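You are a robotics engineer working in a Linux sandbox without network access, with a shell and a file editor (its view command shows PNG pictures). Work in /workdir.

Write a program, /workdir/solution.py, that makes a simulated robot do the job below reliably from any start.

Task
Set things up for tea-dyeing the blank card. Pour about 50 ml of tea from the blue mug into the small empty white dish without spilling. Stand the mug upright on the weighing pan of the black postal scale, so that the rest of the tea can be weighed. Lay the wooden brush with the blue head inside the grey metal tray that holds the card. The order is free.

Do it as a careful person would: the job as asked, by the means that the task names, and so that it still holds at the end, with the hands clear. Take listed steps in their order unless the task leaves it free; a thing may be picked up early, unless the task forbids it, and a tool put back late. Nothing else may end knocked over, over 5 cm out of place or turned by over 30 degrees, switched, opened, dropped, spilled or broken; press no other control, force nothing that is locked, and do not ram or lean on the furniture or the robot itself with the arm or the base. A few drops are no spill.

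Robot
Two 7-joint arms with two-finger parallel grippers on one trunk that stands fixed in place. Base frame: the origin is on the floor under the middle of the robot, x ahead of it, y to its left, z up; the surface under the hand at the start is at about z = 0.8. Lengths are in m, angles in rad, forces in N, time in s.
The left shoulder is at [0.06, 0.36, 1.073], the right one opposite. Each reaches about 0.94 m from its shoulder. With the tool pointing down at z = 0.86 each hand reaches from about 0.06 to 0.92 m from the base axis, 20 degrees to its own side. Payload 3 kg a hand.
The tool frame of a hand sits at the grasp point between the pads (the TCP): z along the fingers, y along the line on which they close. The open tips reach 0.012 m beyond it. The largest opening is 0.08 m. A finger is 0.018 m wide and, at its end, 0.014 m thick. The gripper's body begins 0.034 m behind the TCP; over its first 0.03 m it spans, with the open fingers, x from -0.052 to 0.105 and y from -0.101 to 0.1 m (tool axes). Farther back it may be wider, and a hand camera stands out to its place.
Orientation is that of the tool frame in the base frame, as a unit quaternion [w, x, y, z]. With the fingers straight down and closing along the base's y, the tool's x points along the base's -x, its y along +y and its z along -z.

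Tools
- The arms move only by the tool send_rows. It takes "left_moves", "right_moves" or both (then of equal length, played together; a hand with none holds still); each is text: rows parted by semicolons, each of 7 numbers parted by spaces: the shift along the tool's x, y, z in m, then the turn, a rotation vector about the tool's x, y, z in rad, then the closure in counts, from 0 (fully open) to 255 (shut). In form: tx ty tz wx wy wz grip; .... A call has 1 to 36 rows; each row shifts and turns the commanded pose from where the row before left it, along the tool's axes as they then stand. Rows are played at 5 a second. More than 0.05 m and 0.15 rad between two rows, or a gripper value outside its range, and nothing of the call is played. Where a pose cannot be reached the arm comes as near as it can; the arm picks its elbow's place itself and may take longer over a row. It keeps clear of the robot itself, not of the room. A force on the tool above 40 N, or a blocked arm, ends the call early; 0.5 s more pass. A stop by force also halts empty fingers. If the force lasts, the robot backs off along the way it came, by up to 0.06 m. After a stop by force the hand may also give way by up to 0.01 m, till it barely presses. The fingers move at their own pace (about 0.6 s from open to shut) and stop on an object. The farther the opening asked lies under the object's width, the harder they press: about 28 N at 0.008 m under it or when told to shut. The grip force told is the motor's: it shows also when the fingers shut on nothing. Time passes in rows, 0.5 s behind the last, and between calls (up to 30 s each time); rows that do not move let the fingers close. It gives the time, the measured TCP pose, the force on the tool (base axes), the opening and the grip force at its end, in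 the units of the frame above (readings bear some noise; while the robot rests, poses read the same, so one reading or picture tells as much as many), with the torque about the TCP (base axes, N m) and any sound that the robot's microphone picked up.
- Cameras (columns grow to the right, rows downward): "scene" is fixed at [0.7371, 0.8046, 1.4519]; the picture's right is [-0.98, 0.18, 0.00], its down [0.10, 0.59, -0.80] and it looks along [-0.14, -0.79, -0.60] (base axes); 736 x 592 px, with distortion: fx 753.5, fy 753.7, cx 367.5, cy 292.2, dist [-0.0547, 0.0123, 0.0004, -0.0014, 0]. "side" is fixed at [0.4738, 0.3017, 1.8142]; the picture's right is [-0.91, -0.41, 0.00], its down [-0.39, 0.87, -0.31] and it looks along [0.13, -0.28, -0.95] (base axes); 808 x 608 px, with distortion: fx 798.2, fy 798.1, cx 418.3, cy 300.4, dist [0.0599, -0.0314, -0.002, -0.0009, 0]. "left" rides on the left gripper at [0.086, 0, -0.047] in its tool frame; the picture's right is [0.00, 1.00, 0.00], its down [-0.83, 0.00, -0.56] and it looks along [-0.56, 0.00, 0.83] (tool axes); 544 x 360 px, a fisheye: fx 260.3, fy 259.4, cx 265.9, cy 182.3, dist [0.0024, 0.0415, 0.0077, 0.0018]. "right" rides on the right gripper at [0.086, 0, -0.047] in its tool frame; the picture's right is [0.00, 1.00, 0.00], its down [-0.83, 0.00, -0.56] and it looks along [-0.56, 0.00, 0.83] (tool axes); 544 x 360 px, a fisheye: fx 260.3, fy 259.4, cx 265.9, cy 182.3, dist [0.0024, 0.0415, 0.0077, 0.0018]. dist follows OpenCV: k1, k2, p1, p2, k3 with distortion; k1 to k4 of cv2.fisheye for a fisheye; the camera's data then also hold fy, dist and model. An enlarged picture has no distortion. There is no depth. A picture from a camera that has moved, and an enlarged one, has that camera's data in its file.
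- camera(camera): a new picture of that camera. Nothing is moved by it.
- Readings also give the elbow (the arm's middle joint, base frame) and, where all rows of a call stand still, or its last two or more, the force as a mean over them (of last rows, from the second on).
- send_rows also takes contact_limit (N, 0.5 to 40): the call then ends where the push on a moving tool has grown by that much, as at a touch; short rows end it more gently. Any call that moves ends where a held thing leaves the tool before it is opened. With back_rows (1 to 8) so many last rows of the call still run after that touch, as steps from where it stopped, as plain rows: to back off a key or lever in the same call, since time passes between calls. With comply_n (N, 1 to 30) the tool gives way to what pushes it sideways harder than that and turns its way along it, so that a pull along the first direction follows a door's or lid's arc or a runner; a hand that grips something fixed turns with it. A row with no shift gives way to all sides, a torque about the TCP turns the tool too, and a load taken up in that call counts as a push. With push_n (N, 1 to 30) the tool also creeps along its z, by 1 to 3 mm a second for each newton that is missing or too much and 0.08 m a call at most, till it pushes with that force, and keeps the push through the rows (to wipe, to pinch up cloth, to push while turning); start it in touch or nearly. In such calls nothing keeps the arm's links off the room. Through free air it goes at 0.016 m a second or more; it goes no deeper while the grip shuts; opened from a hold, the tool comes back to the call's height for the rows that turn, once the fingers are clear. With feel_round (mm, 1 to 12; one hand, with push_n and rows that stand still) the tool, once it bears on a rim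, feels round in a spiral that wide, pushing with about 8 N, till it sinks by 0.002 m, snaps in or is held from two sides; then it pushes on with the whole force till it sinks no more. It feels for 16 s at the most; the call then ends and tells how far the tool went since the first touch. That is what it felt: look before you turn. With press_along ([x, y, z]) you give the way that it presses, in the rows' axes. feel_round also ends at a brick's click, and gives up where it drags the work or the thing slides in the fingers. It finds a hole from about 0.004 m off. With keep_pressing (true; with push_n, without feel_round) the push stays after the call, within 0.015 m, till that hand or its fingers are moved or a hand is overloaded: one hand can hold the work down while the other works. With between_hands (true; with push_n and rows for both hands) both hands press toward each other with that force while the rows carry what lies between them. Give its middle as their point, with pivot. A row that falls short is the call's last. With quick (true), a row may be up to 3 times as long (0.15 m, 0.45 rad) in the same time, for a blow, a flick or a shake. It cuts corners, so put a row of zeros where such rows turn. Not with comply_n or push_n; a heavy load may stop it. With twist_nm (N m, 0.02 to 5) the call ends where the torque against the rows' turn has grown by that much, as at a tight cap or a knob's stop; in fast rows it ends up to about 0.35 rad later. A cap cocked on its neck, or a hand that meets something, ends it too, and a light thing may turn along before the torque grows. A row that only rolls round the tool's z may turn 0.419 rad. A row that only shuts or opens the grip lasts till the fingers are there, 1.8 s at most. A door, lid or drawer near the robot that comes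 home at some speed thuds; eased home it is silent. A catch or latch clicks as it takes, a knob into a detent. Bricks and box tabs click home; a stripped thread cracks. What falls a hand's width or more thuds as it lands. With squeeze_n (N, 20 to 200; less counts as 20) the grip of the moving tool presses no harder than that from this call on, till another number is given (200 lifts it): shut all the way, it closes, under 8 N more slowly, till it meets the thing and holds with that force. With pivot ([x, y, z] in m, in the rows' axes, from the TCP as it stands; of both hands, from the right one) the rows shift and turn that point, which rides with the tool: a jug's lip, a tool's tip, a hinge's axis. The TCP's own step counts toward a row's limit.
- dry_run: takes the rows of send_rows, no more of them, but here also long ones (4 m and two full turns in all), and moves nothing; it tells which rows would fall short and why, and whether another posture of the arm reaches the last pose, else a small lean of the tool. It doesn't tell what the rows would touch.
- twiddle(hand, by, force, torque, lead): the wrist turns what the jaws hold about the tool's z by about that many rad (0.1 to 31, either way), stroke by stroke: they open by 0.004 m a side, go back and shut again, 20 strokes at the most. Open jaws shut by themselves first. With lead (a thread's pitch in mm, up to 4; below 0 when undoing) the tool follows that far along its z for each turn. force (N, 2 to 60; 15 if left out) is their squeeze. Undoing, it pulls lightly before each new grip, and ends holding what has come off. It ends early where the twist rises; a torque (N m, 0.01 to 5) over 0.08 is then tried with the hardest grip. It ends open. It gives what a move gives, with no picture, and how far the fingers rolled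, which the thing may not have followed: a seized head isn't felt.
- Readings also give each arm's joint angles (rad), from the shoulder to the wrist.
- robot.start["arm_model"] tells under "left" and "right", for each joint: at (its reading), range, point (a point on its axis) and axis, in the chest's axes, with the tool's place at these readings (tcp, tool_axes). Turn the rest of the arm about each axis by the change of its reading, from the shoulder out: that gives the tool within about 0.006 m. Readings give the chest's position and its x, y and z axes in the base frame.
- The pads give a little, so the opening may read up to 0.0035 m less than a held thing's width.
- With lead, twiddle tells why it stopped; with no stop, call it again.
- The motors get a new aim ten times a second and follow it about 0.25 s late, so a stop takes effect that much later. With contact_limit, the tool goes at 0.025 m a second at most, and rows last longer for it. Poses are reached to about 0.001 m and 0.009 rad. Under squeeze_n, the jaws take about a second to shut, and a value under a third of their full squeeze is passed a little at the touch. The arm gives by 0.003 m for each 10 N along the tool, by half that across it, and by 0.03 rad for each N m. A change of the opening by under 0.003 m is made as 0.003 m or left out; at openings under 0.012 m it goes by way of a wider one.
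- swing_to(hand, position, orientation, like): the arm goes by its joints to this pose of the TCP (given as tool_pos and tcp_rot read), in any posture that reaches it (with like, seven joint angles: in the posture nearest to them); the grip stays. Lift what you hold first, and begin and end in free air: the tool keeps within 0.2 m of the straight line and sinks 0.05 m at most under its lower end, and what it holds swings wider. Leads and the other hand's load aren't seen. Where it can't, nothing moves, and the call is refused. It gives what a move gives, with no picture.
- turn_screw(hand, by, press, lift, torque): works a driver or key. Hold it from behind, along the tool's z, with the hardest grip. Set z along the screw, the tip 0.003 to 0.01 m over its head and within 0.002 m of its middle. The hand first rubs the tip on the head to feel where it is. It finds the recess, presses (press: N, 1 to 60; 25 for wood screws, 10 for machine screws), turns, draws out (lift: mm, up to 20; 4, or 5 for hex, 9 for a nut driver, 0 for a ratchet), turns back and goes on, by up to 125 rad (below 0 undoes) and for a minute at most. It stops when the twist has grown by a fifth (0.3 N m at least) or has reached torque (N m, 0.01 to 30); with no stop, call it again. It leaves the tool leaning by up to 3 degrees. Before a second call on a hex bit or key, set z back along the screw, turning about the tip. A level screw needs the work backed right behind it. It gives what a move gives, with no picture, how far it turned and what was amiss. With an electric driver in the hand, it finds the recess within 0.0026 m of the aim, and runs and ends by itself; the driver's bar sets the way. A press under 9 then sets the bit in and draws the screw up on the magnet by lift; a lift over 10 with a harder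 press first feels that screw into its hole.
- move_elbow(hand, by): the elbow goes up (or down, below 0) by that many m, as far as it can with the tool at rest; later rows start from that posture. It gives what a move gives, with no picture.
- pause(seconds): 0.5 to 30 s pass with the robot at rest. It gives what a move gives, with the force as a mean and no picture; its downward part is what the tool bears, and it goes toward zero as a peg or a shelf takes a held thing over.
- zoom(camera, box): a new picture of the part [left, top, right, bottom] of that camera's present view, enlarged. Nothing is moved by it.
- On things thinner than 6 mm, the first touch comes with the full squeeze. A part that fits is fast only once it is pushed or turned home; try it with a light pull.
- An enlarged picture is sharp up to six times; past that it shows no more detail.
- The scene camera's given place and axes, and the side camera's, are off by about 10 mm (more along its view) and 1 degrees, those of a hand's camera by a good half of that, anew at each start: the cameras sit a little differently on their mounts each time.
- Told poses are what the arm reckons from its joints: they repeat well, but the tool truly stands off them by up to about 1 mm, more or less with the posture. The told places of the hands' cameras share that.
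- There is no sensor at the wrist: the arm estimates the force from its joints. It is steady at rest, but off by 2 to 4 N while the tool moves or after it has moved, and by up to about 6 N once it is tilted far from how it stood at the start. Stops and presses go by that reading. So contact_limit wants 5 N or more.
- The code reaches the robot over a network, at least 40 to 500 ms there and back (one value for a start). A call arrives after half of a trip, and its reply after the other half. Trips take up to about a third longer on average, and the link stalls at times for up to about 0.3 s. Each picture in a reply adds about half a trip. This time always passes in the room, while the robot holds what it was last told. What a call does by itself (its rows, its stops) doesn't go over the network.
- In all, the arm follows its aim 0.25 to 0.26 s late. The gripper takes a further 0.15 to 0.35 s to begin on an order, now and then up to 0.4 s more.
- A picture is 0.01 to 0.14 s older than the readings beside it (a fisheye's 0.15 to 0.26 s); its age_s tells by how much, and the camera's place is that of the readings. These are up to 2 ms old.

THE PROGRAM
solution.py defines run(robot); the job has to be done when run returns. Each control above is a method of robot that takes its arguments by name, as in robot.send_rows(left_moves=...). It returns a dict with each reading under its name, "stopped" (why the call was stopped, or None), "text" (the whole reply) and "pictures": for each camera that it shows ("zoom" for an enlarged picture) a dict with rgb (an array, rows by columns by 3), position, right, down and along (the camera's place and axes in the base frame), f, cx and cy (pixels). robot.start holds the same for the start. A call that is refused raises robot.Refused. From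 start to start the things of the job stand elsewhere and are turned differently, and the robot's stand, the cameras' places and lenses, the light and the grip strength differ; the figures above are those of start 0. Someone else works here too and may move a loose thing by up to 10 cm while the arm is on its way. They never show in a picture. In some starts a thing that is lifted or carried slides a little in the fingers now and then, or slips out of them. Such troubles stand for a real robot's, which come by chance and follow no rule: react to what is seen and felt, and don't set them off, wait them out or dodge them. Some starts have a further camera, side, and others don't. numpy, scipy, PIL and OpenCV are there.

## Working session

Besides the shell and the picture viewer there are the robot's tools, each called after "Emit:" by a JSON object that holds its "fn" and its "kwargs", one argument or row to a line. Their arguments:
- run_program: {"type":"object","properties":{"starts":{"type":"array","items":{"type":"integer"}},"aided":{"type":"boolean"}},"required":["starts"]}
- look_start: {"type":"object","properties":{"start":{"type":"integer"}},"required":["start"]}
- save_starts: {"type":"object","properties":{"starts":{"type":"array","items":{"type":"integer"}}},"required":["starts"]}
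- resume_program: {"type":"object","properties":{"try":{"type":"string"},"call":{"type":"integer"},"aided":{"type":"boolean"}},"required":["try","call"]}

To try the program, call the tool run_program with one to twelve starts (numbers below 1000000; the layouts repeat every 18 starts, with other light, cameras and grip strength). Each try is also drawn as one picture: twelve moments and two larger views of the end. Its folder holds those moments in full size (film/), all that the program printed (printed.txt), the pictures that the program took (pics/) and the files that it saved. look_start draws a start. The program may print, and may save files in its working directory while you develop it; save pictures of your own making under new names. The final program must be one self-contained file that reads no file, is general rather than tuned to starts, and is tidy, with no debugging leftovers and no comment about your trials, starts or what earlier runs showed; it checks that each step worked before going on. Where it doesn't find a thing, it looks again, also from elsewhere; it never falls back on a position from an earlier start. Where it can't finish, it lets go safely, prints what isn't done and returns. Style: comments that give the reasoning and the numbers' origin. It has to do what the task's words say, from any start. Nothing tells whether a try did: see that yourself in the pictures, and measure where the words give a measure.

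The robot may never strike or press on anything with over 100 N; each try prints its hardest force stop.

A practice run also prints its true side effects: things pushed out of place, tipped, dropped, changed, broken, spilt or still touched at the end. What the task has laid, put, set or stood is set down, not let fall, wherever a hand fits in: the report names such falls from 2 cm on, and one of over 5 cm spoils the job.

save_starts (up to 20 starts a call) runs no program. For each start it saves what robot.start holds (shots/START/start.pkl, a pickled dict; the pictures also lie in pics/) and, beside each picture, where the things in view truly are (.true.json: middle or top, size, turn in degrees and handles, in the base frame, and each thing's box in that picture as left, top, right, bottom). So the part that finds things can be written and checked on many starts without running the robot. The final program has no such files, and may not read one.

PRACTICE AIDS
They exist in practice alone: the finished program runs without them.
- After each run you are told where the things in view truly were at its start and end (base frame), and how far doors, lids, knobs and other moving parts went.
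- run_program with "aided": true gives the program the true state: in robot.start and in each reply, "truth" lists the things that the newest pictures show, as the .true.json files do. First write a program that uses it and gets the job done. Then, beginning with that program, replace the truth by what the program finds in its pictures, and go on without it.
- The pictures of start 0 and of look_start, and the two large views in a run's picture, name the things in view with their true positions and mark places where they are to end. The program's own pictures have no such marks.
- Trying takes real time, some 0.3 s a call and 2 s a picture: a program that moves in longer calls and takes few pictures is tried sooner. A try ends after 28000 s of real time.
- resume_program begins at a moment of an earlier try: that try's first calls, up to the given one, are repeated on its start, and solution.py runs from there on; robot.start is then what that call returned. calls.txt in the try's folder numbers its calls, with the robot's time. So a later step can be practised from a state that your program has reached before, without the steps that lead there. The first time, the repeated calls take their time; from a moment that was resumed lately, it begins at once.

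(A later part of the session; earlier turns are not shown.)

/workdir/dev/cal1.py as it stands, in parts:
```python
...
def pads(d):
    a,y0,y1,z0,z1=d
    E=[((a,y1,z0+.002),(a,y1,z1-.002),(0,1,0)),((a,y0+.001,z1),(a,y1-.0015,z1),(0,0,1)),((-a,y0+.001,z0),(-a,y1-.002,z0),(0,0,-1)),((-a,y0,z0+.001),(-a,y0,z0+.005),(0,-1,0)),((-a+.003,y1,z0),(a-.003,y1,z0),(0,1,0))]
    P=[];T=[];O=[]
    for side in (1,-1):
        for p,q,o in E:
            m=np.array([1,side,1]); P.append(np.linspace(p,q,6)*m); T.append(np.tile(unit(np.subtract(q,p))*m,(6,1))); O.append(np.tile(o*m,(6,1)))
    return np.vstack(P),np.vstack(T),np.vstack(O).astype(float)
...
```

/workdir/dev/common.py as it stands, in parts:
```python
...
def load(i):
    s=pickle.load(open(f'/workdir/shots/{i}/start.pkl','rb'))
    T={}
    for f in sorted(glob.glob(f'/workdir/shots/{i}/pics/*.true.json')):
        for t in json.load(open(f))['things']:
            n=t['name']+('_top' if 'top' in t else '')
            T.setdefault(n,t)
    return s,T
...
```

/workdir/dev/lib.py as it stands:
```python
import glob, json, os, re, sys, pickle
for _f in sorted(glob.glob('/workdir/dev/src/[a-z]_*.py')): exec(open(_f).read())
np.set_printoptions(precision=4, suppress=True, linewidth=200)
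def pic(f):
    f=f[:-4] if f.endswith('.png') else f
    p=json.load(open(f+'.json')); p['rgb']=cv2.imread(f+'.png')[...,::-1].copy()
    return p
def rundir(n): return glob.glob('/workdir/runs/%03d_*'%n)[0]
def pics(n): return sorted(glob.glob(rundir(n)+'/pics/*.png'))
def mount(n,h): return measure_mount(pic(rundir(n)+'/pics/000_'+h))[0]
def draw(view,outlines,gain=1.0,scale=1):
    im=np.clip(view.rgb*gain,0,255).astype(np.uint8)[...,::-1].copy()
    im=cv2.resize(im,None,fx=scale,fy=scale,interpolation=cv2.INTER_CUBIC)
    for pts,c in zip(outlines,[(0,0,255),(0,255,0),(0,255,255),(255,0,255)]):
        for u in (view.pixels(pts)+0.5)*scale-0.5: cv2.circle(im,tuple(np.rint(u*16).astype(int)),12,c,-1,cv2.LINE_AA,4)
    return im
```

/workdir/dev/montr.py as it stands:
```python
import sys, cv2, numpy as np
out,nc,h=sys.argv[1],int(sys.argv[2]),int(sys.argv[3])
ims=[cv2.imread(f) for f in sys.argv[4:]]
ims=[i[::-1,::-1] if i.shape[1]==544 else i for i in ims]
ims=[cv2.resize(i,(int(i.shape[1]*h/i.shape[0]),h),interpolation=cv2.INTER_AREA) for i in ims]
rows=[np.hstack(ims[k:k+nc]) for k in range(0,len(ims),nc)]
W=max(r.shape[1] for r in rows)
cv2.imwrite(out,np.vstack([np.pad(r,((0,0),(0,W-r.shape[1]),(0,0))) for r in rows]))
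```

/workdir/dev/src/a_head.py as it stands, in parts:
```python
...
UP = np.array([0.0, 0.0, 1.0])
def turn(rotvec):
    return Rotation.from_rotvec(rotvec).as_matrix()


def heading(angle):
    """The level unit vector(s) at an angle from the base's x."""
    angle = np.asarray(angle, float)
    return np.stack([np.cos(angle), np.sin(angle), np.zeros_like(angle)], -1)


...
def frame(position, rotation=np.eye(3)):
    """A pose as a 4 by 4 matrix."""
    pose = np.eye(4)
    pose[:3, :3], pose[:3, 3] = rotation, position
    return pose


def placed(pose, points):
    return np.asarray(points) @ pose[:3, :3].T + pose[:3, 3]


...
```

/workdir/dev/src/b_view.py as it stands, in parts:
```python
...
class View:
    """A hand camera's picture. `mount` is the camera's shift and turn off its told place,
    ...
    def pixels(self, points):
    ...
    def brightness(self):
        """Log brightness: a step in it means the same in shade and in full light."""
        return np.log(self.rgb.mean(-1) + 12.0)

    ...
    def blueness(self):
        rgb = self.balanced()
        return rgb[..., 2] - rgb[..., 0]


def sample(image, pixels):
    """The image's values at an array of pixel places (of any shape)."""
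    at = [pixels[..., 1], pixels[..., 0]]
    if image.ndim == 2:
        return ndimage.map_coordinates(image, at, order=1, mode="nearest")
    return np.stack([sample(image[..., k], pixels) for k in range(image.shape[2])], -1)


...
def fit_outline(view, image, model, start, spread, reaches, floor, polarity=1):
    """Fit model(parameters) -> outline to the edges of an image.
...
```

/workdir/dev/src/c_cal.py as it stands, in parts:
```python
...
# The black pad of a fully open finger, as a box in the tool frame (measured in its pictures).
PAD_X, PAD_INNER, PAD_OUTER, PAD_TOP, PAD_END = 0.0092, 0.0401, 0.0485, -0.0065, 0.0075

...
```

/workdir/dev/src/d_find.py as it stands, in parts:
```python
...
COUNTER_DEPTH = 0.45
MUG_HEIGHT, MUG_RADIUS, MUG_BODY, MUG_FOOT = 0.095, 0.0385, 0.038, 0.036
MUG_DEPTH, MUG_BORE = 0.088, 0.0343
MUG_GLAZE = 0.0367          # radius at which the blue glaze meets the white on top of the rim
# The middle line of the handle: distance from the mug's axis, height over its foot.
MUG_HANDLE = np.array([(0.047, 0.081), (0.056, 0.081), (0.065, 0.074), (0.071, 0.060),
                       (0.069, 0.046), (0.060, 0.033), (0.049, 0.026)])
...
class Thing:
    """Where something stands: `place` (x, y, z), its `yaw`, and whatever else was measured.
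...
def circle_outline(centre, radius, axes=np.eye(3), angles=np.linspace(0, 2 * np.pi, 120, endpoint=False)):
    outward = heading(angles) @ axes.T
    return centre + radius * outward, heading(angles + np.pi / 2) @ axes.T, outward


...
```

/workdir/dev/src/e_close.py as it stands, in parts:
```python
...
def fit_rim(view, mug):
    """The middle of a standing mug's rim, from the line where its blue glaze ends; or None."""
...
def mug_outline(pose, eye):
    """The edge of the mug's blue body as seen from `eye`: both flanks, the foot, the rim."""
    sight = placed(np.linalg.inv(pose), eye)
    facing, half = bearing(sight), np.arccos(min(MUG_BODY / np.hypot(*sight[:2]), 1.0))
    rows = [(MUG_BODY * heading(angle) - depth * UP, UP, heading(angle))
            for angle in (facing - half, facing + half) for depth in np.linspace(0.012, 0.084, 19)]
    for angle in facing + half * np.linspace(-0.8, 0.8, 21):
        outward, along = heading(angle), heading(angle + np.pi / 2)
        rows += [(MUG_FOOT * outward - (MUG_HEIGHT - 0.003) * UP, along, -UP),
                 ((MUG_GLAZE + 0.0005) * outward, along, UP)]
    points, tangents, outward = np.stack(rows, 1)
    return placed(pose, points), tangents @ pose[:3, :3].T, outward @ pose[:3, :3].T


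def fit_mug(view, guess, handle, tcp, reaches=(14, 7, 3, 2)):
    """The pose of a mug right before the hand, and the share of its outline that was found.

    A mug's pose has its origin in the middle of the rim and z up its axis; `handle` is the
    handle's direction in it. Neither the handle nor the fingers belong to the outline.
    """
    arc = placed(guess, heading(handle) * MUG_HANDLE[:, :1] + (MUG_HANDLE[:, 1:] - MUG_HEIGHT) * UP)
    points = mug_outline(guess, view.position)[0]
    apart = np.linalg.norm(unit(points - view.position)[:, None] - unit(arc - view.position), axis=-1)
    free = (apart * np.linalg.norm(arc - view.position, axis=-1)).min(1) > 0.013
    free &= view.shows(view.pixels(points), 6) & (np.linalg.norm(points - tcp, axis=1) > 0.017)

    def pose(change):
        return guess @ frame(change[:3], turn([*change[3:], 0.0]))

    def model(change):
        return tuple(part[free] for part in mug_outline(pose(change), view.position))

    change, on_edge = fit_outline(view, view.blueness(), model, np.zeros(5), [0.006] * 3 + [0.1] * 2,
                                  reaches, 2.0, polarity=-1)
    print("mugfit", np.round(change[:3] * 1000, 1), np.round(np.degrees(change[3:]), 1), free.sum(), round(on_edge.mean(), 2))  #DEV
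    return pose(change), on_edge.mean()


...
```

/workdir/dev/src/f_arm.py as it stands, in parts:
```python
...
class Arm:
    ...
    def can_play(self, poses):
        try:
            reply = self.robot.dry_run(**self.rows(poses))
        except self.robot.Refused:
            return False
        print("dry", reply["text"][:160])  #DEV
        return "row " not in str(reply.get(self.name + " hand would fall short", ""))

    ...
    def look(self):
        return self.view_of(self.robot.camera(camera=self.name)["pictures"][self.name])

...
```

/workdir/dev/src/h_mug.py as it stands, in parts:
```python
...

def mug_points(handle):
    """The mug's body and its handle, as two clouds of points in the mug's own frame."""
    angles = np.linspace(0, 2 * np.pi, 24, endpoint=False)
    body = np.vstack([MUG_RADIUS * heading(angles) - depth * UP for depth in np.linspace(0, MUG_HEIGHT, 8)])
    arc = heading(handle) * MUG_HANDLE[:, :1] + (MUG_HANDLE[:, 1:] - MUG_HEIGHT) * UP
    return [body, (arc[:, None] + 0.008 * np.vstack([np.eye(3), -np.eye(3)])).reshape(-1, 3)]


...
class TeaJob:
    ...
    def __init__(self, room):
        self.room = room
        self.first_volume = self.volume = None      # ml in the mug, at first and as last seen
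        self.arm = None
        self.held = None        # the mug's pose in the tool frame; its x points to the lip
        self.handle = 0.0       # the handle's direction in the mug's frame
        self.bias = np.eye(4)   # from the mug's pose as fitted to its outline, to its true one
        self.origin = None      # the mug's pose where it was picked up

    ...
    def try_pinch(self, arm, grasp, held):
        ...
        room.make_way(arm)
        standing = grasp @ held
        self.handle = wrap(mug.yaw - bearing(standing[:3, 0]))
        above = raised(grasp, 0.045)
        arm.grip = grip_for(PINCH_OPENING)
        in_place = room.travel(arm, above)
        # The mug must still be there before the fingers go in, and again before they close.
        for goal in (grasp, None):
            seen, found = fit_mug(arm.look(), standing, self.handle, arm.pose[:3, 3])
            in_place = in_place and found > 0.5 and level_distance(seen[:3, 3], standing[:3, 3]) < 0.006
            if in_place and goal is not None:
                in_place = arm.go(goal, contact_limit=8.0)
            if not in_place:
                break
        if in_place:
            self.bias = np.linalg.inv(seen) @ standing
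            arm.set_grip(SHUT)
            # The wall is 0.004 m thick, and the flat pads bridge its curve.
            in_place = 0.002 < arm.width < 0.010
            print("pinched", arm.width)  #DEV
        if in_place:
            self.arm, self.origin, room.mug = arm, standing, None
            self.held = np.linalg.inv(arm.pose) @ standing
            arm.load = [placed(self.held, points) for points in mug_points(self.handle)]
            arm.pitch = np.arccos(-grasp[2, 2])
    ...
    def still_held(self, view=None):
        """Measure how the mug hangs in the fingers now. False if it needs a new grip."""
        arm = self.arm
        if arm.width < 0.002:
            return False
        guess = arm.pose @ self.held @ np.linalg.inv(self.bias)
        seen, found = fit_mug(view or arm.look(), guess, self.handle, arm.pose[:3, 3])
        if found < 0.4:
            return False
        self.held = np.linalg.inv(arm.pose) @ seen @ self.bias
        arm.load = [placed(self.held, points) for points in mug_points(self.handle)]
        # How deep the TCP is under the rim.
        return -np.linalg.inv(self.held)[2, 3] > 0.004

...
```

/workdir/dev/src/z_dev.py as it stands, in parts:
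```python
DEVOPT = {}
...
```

View /workdir/dev/m.png

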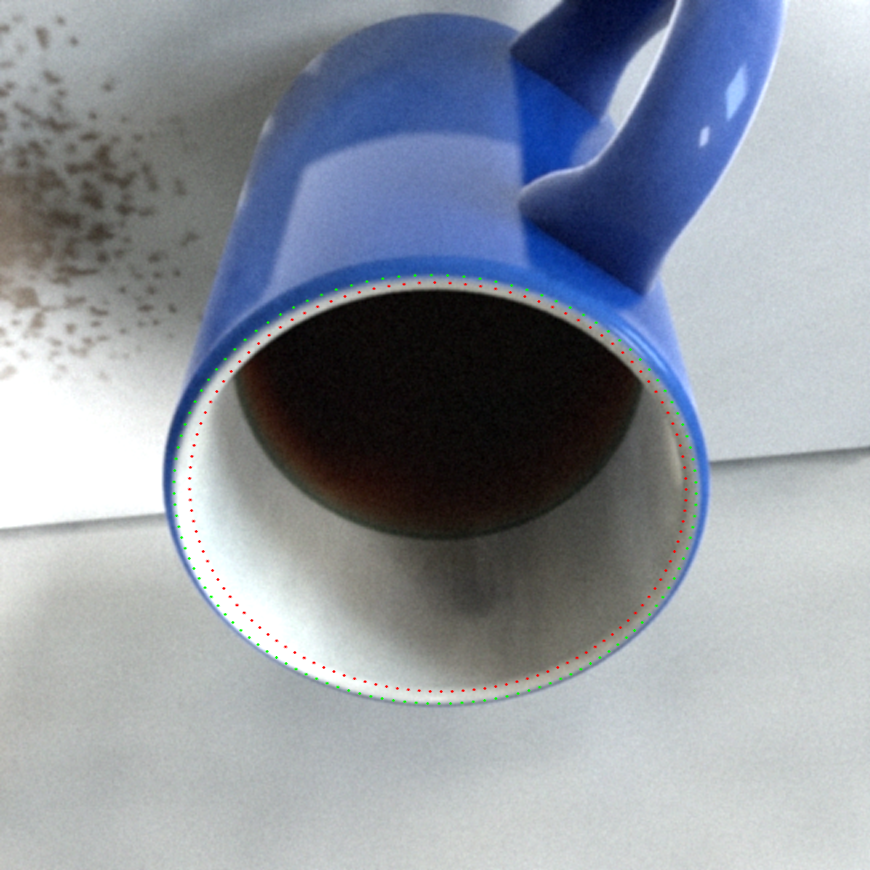

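```bash
cd /workdir/dev; python3 - <<'E'
from common import *
import collections
S=collections.defaultdict(list)
for i in range(54):
    for n,t in load(i)[1].items():
        if 'size' in t: S[n].append((i,tuple(t['size']),tuple(t.get('foot_top_z',()))))
for n in ['mug','dye dish','paste brush','dyeing tray','postal scale','spray bottle','sponge']:
    c=collections.Counter((s,f) for i,s,f in S[n]); print(n,c.most_common(8))
E
python3 - <<'E'
import sys; sys.path.insert(0,'/workdir/dev')
from lib import *
p=pic(rundir(11)+'/pics/013_zoom'); print({k:v for k,v in p.items() if k!='rgb'})
p=pic(rundir(11)+'/pics/012_left'); print({k:v for k,v in p.items() if k!='rgb'})
v=View(p,mount(11,'left'))
true=np.array([0.811+0.019*0.777,0.073-0.019*0.629,0.895])
fit_rim(v,Thing(true))
p=pic(rundir(2)+'/pics/007_zoom'); m=mount(2,'left'); print(m)
fit_rim(View(p,m),Thing([0.8368,0.1194,0.895]))
fit_rim(View(p),Thing([0.8368,0.1194,0.895]))
E
```

```text
mug [(((0.116, 0.078, 0.095), (0.8, 0.895)), 54)]
dye dish [(((0.085, 0.083, 0.03), (0.8, 0.83)), 54)]
paste brush [(((0.206, 0.036, 0.011), (0.8, 0.811)), 54)]
dyeing tray [(((0.24, 0.18, 0.014), (0.8, 0.814)), 42)]
postal scale [(((0.17, 0.22, 0.018), (0.8, 0.818)), 53)]
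spray bottle [(((0.099, 0.052, 0.225), (0.8, 1.025)), 28)]
sponge []
{'position': [0.721, 0.0772, 1.0288], 'right': [0.1024, 0.9947, -0.0023], 'down': [0.6225, -0.0622, 0.7802], 'along': [0.7759, -0.0813, -0.6255], 'f': 716.2, 'cx': 286.9, 'cy': 497.6, 'age_s': 0.191}
{'position': [0.721, 0.0772, 1.0287], 'right': [0.1025, 0.9947, -0.0021], 'down': [0.6226, -0.0625, 0.7801], 'along': [0.7758, -0.0813, -0.6257], 'f': 260.3, 'cx': 265.9, 'cy': 182.3, 'fy': 259.4, 'dist': [0.0024, 0.0415, 0.0077, 0.0018], 'model': 'fisheye', 'age_s': 0.188}
rim [0.8218 0.0612 0.9006] 0.88
[ 0.0034  0.0075 -0.0012 -0.0025  0.0005 -0.0002]
rim [0.8325 0.1201 0.9022] 0.98
rim [0.8279 0.1166 0.8956] 0.96
```

```bash
cd /workdir/dev; python3 - <<'E'
from lib import *
def fitR(v,c,z=0.895,R=0.0375,img=None,pol=1):
    reach=v.focal[0]/np.linalg.norm(np.array([*c,z])-v.position)*0.001
    p,on=fit_outline(v,v.blueness() if img is None else img,lambda a:circle_outline(np.array([a[0],a[1],z]),a[2]),[*c,R],[0.01,0.01,0.004],np.ceil(reach*np.array([8,4,1.5,0.6])),1.5,pol)
    print(p,on.mean().round(2),'dist',np.linalg.norm(np.array([*c,z])-v.position).round(3))
m=mount(2,'left'); mr=mount(2,'right')
for f in ['001_zoom','007_zoom']:
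    fitR(View(pic(rundir(2)+'/pics/'+f),m),[0.8368,0.1194])
m=mount(11,'left')
fitR(View(pic(rundir(11)+'/pics/013_zoom'),m),[0.8258,0.061])
fitR(View(pic(rundir(11)+'/pics/012_left'),m),[0.8258,0.061])
fitR(View(pic(rundir(11)+'/pics/003_left'),m),[0.8258,0.061])
M=pickle.load(open('mounts.pkl','rb')); A=np.array(list(M.values())); print(A.mean(0),A.std(0))
for r,n in [(3,'068_left')]:
    fitR(View(pic(rundir(r)+'/pics/'+n),mount(3,'left')),[0.676,0.27],0.913)
E
```

```text
[0.843  0.1212 0.0381] 0.84 dist 0.89
[0.8388 0.1199 0.0387] 0.98 dist 0.184
[0.8269 0.0607 0.0387] 0.83 dist 0.177
[0.8262 0.0606 0.0382] 0.88 dist 0.177
[0.8241 0.0633 0.0352] 0.71 dist 0.525
[ 0.0012  0.0013 -0.0009  0.0002  0.0004  0.0003] [0.0034 0.0037 0.0066 0.0026 0.0027 0.0046]
[0.6786 0.2685 0.0385] 0.96 dist 0.142
```

```bash
cd /workdir/dev; sed -i 's/^MUG_GLAZE = 0.0367 /MUG_GLAZE = 0.0386 /; s/^MUG_DEPTH, MUG_BORE = 0.088, 0.0343/MUG_DEPTH, MUG_BORE = 0.088, 0.036/; s/= 0.095, 0.0385, 0.038, 0.036/= 0.095, 0.040, 0.039, 0.036/' src/d_find.py; python3 - <<'E'
from lib import *
m=mount(3,'left')
ims=[]
for f,c in [('007_left',[0.838,0.1196,0.895]),('021_left',[0.6786,0.27,0.913])]:
    v=View(pic(rundir(3)+'/pics/'+f),m)
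    g=frame(c,turn(np.pi/2*UP)); tcp=np.array(c)+[0,-0.037,-0.012]
    p,on=fit_mug(v,g,np.radians(82),tcp)
    arc = placed(g, heading(np.radians(82)) * MUG_HANDLE[:, :1] + (MUG_HANDLE[:, 1:] - MUG_HEIGHT) * UP)
    ims.append(draw(v,[mug_outline(g,v.position)[0],mug_outline(p,v.position)[0],arc],2.2,2.2)[::-1,::-1][:,100:760])
cv2.imwrite('m.png',np.hstack(ims))
E
```

```text
mugfit [ 1.7 -3.1 -1.3] [3.3 1.6] 54 0.78
mugfit [-0.9 -2.6 -0.6] [3.  1.4] 54 0.8
```

View /workdir/dev/m.png

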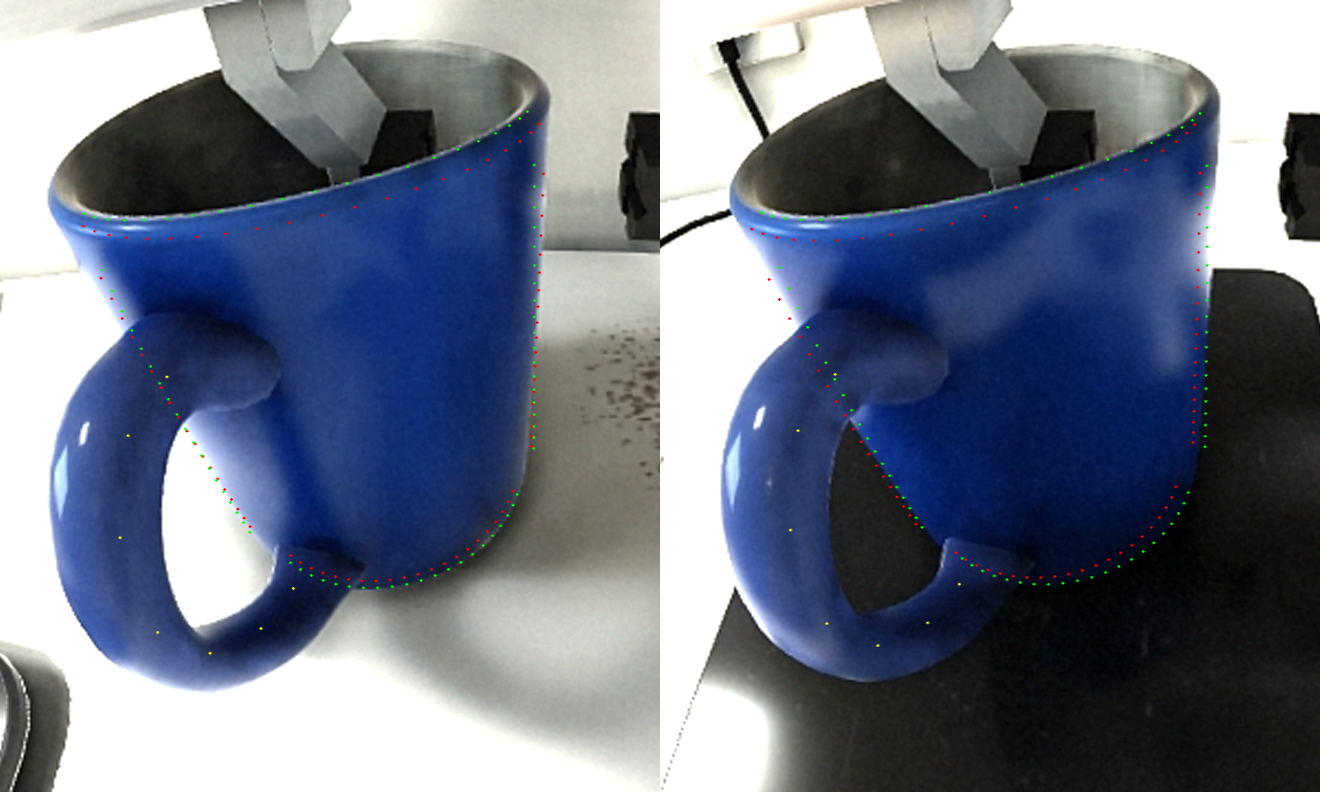

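```bash
cd /workdir/dev; python3 - <<'E'
from lib import *
def rect(v,c,z,h=0.025,res=0.0004):
    g=np.arange(-h,h,res); P=np.stack([*np.meshgrid(c[0]+g,c[1]+g,indexing='ij'),np.full((len(g),len(g)),z)],-1)
    im=sample(v.brightness(),v.pixels(P)); return (cv2.GaussianBlur(im,(0,0),2)-cv2.GaussianBlur(im,(0,0),8)).astype(np.float32)
def tri(a,b,c):
    out=[]
    for z in (0.796,0.8,0.804):
        A,B=rect(a,c,z),rect(b,c,z)
        r=cv2.matchTemplate(A,B[20:-20,20:-20],cv2.TM_CCOEFF_NORMED); r2=cv2.resize(r,None,fx=4,fy=4,interpolation=cv2.INTER_CUBIC)
        i=np.unravel_index(r2.argmax(),r2.shape); out.append((z,np.round((np.array(i)-81.5)*0.1,1),round(float(r.max()),2)))
    print(a.position,b.position,out)
m=mount(3,'left'); L=lambda r,f:View(pic(rundir(r)+'/pics/'+f),m)
c=(0.85,0.035)
tri(L(3,'007_left'),L(2,'006_left'),c)
tri(L(3,'007_left'),L(3,'013_left'),c)
tri(L(3,'007_left'),L(2,'007_zoom'),(0.85,0.05))
tri(L(3,'013_left'),L(2,'007_zoom'),(0.85,0.05))
mr=mount(8,'right'); R=lambda f:View(pic(rundir(8)+'/pics/'+f),mr)
tri(R('015_right'),R('018_right'),c)
E
```

```text
[0.75   0.0859 0.9236] [0.7176 0.1226 1.0356] [(0.796, array([1.4, 0. ]), 0.9), (0.8, array([0.4, 0.2]), 0.92), (0.804, array([-0.6,  0.2]), 0.9)]
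[0.75   0.0859 0.9236] [0.7494 0.0857 0.9622] [(0.796, array([ 1.5, -0.2]), 0.94), (0.8, array([0.6, 0.2]), 0.94), (0.804, array([-0.2,  0.6]), 0.91)]
[0.75   0.0859 0.9236] [0.7176 0.1228 1.0357] [(0.796, array([ 1.5, -0. ]), 0.88), (0.8, array([0.4, 0. ]), 0.91), (0.804, array([-0.6,  0. ]), 0.89)]
[0.7494 0.0857 0.9622] [0.7176 0.1228 1.0357] [(0.796, array([-0.2,  0.2]), 0.91), (0.8, array([-0.2, -0.2]), 0.9), (0.804, array([-0.6, -0.6]), 0.9)]
[ 0.6723 -0.0891  1.0181] [ 0.6212 -0.0607  0.9142] [(0.796, array([-5.4, -1. ]), 0.76), (0.8, array([-0.6,  0.2]), 0.76), (0.804, array([4.6, 1.4]), 0.79)]
```

```bash
cd /workdir/dev/src; sed -i 's/0.0092, 0.0401, 0.0485, -0.0065, 0.0075/0.0092, 0.0401, 0.0485, -0.005, 0.009/' c_cal.py; sed -i 's/^MUG_GLAZE = 0.0386 /MUG_GLAZE = 0.0382 /; s/MUG_BORE = 0.088, 0.036/MUG_BORE = 0.088, 0.0356/; s/= 0.095, 0.040, 0.039, 0.036/= 0.095, 0.040, 0.039, 0.037/' d_find.py
python3 - <<'E'
e=open('e_close.py').read()
e=e.replace("def fit_mug(view, guess, handle, tcp, reaches=(14, 7, 3, 2)):","def fit_mug(view, guess, handle, tcp, spread):")
e=e.replace('''    handle's direction in it. Neither the handle nor the fingers belong to the outline.
''','''    handle's direction in it. `spread` is how far it may have shifted along its x, y and z and
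    tilted about its x and y at the TCP. Neither the handle nor the fingers belong to the outline.
''')
e=e.replace('''    def pose(change):
        return guess @ frame(change[:3], turn([*change[3:], 0.0]))
''','''    pivot = placed(np.linalg.inv(guess), tcp)

    def pose(change):
        return guess @ frame(pivot + change[:3], turn([*change[3:], 0.0])) @ frame(-pivot)
''')
e=e.replace('''np.zeros(5), [0.006] * 3 + [0.1] * 2,
                                  reaches, 2.0, polarity=-1)''','''np.zeros(5), spread, (20, 9, 4, 2), 2.0, -1)''')
e=e.replace("np.linspace(0.012, 0.084, 19)","np.linspace(0.012, 0.084, 9)")
e=e.replace("((MUG_GLAZE + 0.0005) * outward, along, UP)","(MUG_GLAZE * outward, along, UP)")
open('e_close.py','w').write(e)
h=open('h_mug.py').read()
h=h.replace("        self.bias = np.eye(4)   # from the mug's pose as fitted to its outline, to its true one\n","")
h=h.replace("            self.bias = np.linalg.inv(seen) @ standing\n","")
h=h.replace("fit_mug(arm.look(), standing, self.handle, arm.pose[:3, 3])","fit_mug(arm.look(), standing, self.handle, arm.pose[:3, 3], STANDING_SPREAD)")
h=h.replace('''        guess = arm.pose @ self.held @ np.linalg.inv(self.bias)
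        seen, found = fit_mug(view or arm.look(), guess, self.handle, arm.pose[:3, 3])
''','''        seen, found = fit_mug(view or arm.look(), arm.pose @ self.held, self.handle, arm.pose[:3, 3], HELD_SPREAD)
''')
h=h.replace("@ seen @ self.bias","@ seen")
h=h.replace('''

def mug_points''','''# Standing, the mug can only be elsewhere on the top; held, it can only sink and tilt between the pads.
STANDING_SPREAD = (0.006, 0.006, 0.001, 0.004, 0.004)
HELD_SPREAD = (0.0004, 0.001, 0.006, 0.1, 0.04)


def mug_points''',1)
h=h.replace("        self.held = np.linalg.inv(arm.pose) @ seen\n","        self.held = np.linalg.inv(arm.pose) @ seen\n        print('  held', np.round(np.linalg.inv(self.held)[:3, 3] * 1000, 1), np.round(np.degrees(seen[2, :2]), 1), arm.width)  #DEV\n")
open('h_mug.py','w').write(h)
z=open('z_dev.py').read()
z+='''
import pickle as _pk
_count = [0]
def _record(f):
    def g(view, *args):
        if DEVOPT.get('record'):
            _count[0] += 1
            v = {k: x for k, x in view.__dict__.items() if k != 'rgb'}
            a = [('Thing', dict(x.__dict__)) if isinstance(x, Thing) else x for x in args]
            _pk.dump((v, a), open('rec%02d_%s.pkl' % (_count[0], f.__name__), 'wb'))
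        return f(view, *args)
    return g
fit_mug, fit_rim, fit_dish, tea_depth = map(_record, (fit_mug, fit_rim, fit_dish, tea_depth))
'''
open('z_dev.py','w').write(z)
f=open('f_arm.py').read()
f=f.replace('''        print("dry", reply["text"][:160])  #DEV
''','''        if "every row" not in reply["text"]: print("dry", reply["text"][:160])  #DEV
''').replace('''return "row " not in str(reply.get(self.name + " hand would fall short", ""))''','''return self.name + " hand would fall short" not in reply''')
open('f_arm.py','w').write(f)
E
cat >> ../lib.py <<'E'
def rec(f):
    v,a=pickle.load(open(f,'rb')); view=View.__new__(View); view.__dict__.update(v); view.rgb=np.asarray(view.picture['rgb'],np.float32)
    def th(d):
        t=Thing.__new__(Thing); t.__dict__.update(d); return t
    return view,[th(x[1]) if isinstance(x,tuple) and len(x)==2 and isinstance(x[0],str) else x for x in a]
def recs(n,name=''): return sorted(glob.glob(rundir(n)+'/**/rec*%s.pkl'%name,recursive=True))
E
rm ../mounts.pkl; ../build.sh "DEVOPT.update(weigh=True,record=True)"
```

```text
1231 /workdir/solution.py
```

Emit:
{"fn": "run_program", "kwargs": {
  "starts": [1]
}}

```text
start 1: the program ran to its end; ended at 103 s after 55 calls; force stops 0; side effects: tea mug is still touched; picture: runs/012_start1/film.png
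truly, at the start (base frame, m): mug middle [0.811, 0.073, 0.847], turned 141.0 degrees; dye dish middle [0.547, 0.121, 0.815], turned -163.0 degrees; postal scale pan top [0.578, 0.276, 0.818], turned -90.0 degrees; paste brush middle [0.77, -0.126, 0.806], turned -97.0 degrees; dyeing tray top [0.569, -0.109, 0.802], turned -97.0 degrees; spray bottle trigger middle [0.78, -0.264, 0.98], turned to -0.0 degrees (shut 0.0, open 20.0); postal scale tare button middle [0.474, 0.221, 0.819], slid to -0.0 (shut 0.0, open 0.002); sponge middle [0.54, -0.35, 0.816]; dyeing tray middle [0.569, -0.109, 0.807], turned -97.0 degrees; blank dyeing card middle [0.569, -0.109, 0.802], turned -94.0 degrees; postal scale middle [0.56, 0.276, 0.809], turned -90.0 degrees; spray bottle middle [0.78, -0.295, 0.912], turned -90.0 degrees; wax pellet middle [0.579, 0.401, 0.805], turned -39.0 degrees; wax pellet middle [0.601, 0.404, 0.805], turned 29.0 degrees; wax pellet middle [0.581, 0.423, 0.805], turned -56.0 degrees; wax pellet middle [0.619, 0.406, 0.805], turned 97.0 degrees
truly, at the end (base frame, m): mug middle [0.465, 0.213, 1.088], turned 158.0 degrees; dye dish middle [0.547, 0.121, 0.815], turned -163.0 degrees; postal scale pan top [0.578, 0.276, 0.818], turned -90.0 degrees; paste brush middle [0.77, -0.126, 0.806], turned -97.0 degrees; dyeing tray top [0.569, -0.109, 0.802], turned -97.0 degrees; postal scale tare button middle [0.474, 0.221, 0.819], slid to -0.0 (shut 0.0, open 0.002); postal scale middle [0.56, 0.276, 0.809], turned -90.0 degrees; sponge middle [0.54, -0.35, 0.816]; wax pellet middle [0.579, 0.401, 0.805], turned -39.0 degrees; wax pellet middle [0.601, 0.404, 0.805], turned 29.0 degrees; wax pellet middle [0.581, 0.423, 0.805], turned -56.0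 degrees; wax pellet middle [0.619, 0.406, 0.805], turned 97.0 degrees; dyeing tray middle [0.569, -0.109, 0.807], turned -97.0 degrees; blank dyeing card middle [0.569, -0.109, 0.802], turned -94.0 degrees; wax pellet middle [0.599, 0.424, 0.805], turned 12.0 degrees; wax pellet middle [0.621, 0.422, 0.805], turned 80.0 degrees
truly, parts that move: spray bottle trigger turns from 0 (shut) to 20 (open) degrees: -0 at the start, -0 to -0 on the way, -0 at the end; postal scale tare button slides from 0 (shut) to 2 (open) mm: -0 at the start, -0 to -0 on the way, -0 at the end
dish [0.5475 0.1209 0.8257] 120 0.68
wall 0.892 scale (0.560 0.272 0) tray (0.568 -0.108 82) dish (0.547 0.121 0) mug (0.829 0.066 148) brush (0.771 -0.118 -96) ['(0.830 -0.342 0)', '(0.540 -0.351 0)']
pinch left 0.3 [0.819 0.029 0.879] [ 0.24 -0.06 -0.97]
again mug (array([0.8272, 0.0611, 0.895 ]), 140, np.float64(0.73))
rim [0.8259 0.0607 0.8956] 0.9
level 0.0415 0.063
volume 185.1
pinch left 0.32 [0.813 0.025 0.879] [ 0.23 -0.08 -0.97]
mugfit [0.  1.1 1.4] [0.2 0. ] 51 0.8
mugfit [-0.3  1.2  1. ] [0.3 0. ] 50 0.86
pinched 0.0056
mugfit [-1.6 -2.3  0.2] [1.5 1.7] 50 0.88
  held [-36.8   2.4 -16.5] [-1.9  2.1] 0.0053
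again scale None
again scale None
dish [0.5473 0.1204 0.827 ] 120 0.72
wall 0.892 scale (0.560 0.272 0) tray (0.568 -0.108 84) dish (0.547 0.120 0) mug None brush (0.772 -0.120 -96) ['(0.828 -0.334 0)', '(0.540 -0.351 0)']
again scale None
again scale None
dish [0.5472 0.1203 0.8267] 120 0.7
wall 0.892 scale (0.560 0.272 0) tray (0.568 -0.108 84) dish (0.547 0.120 0) mug None brush (0.772 -0.119 -96) ['(0.821 -0.324 0)', '(0.540 -0.351 0)']
again scale None
again scale None
dish [0.5477 0.1201 0.8259] 120 0.68
wall 0.892 scale (0.560 0.272 0) tray (0.568 -0.108 84) dish (0.548 0.120 0) mug None brush (0.772 -0.120 -96) ['(0.820 -0.324 0)', '(0.540 -0.351 0)']
Not done: the mug could not be stood on the scale
```

```bash
cd /workdir/dev; ls ../runs/012_start1/pics/*.png | xargs -n1 basename | tr '\n' ' '; cut -c1-60 ../runs/012_start1/calls.txt | head -34 | tr '\n' ';'; python3 montr.py m.png 3 300 $(ls ../runs/012_start1/pics/*left.png | sed -n '3,8p')
```

```text
000_left.png 000_right.png 000_scene.png 000_side.png 003_left.png 004_right.png 005_zoom.png 012_left.png 013_zoom.png 016_left.png 019_left.png 022_left.png 026_left.png 029_left.png 033_left.png 034_right.png 035_zoom.png 041_left.png 044_left.png 048_left.png 049_right.png 050_zoom.png 056_left.png 059_left.png 063_left.png 064_right.png 065_zoom.png 1 1.7 s send_rows;2 3.0 s send_rows;3 3.1 s camera;4 3.5 s camera;5 10.1 s zoom;6 10.6 s dry_run;7 12.6 s send_rows;8 12.8 s dry_run;9 16.3 s send_rows;10 16.4 s camera;11 16.9 s zoom;12 17.4 s dry_run;13 19.1 s send_rows;14 19.2 s camera;15 22.2 s send_rows;16 22.3 s camera;17 23.8 s send_rows;18 26.2 s send_rows;19 26.4 s camera;20 26.8 s dry_run;21 33.3 s send_rows;22 33.5 s camera;23 36.0 s dry_run;24 38.1 s send_rows;25 38.2 s camera;26 44.4 s send_rows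;27 46.4 s send_rows;28 46.6 s camera;29 46.8 s camera;30 51.9 s zoom;31 54.1 s send_rows;32 54.2 s dry_run;33 57.5 s send_rows;34 57.6 s camera;
```

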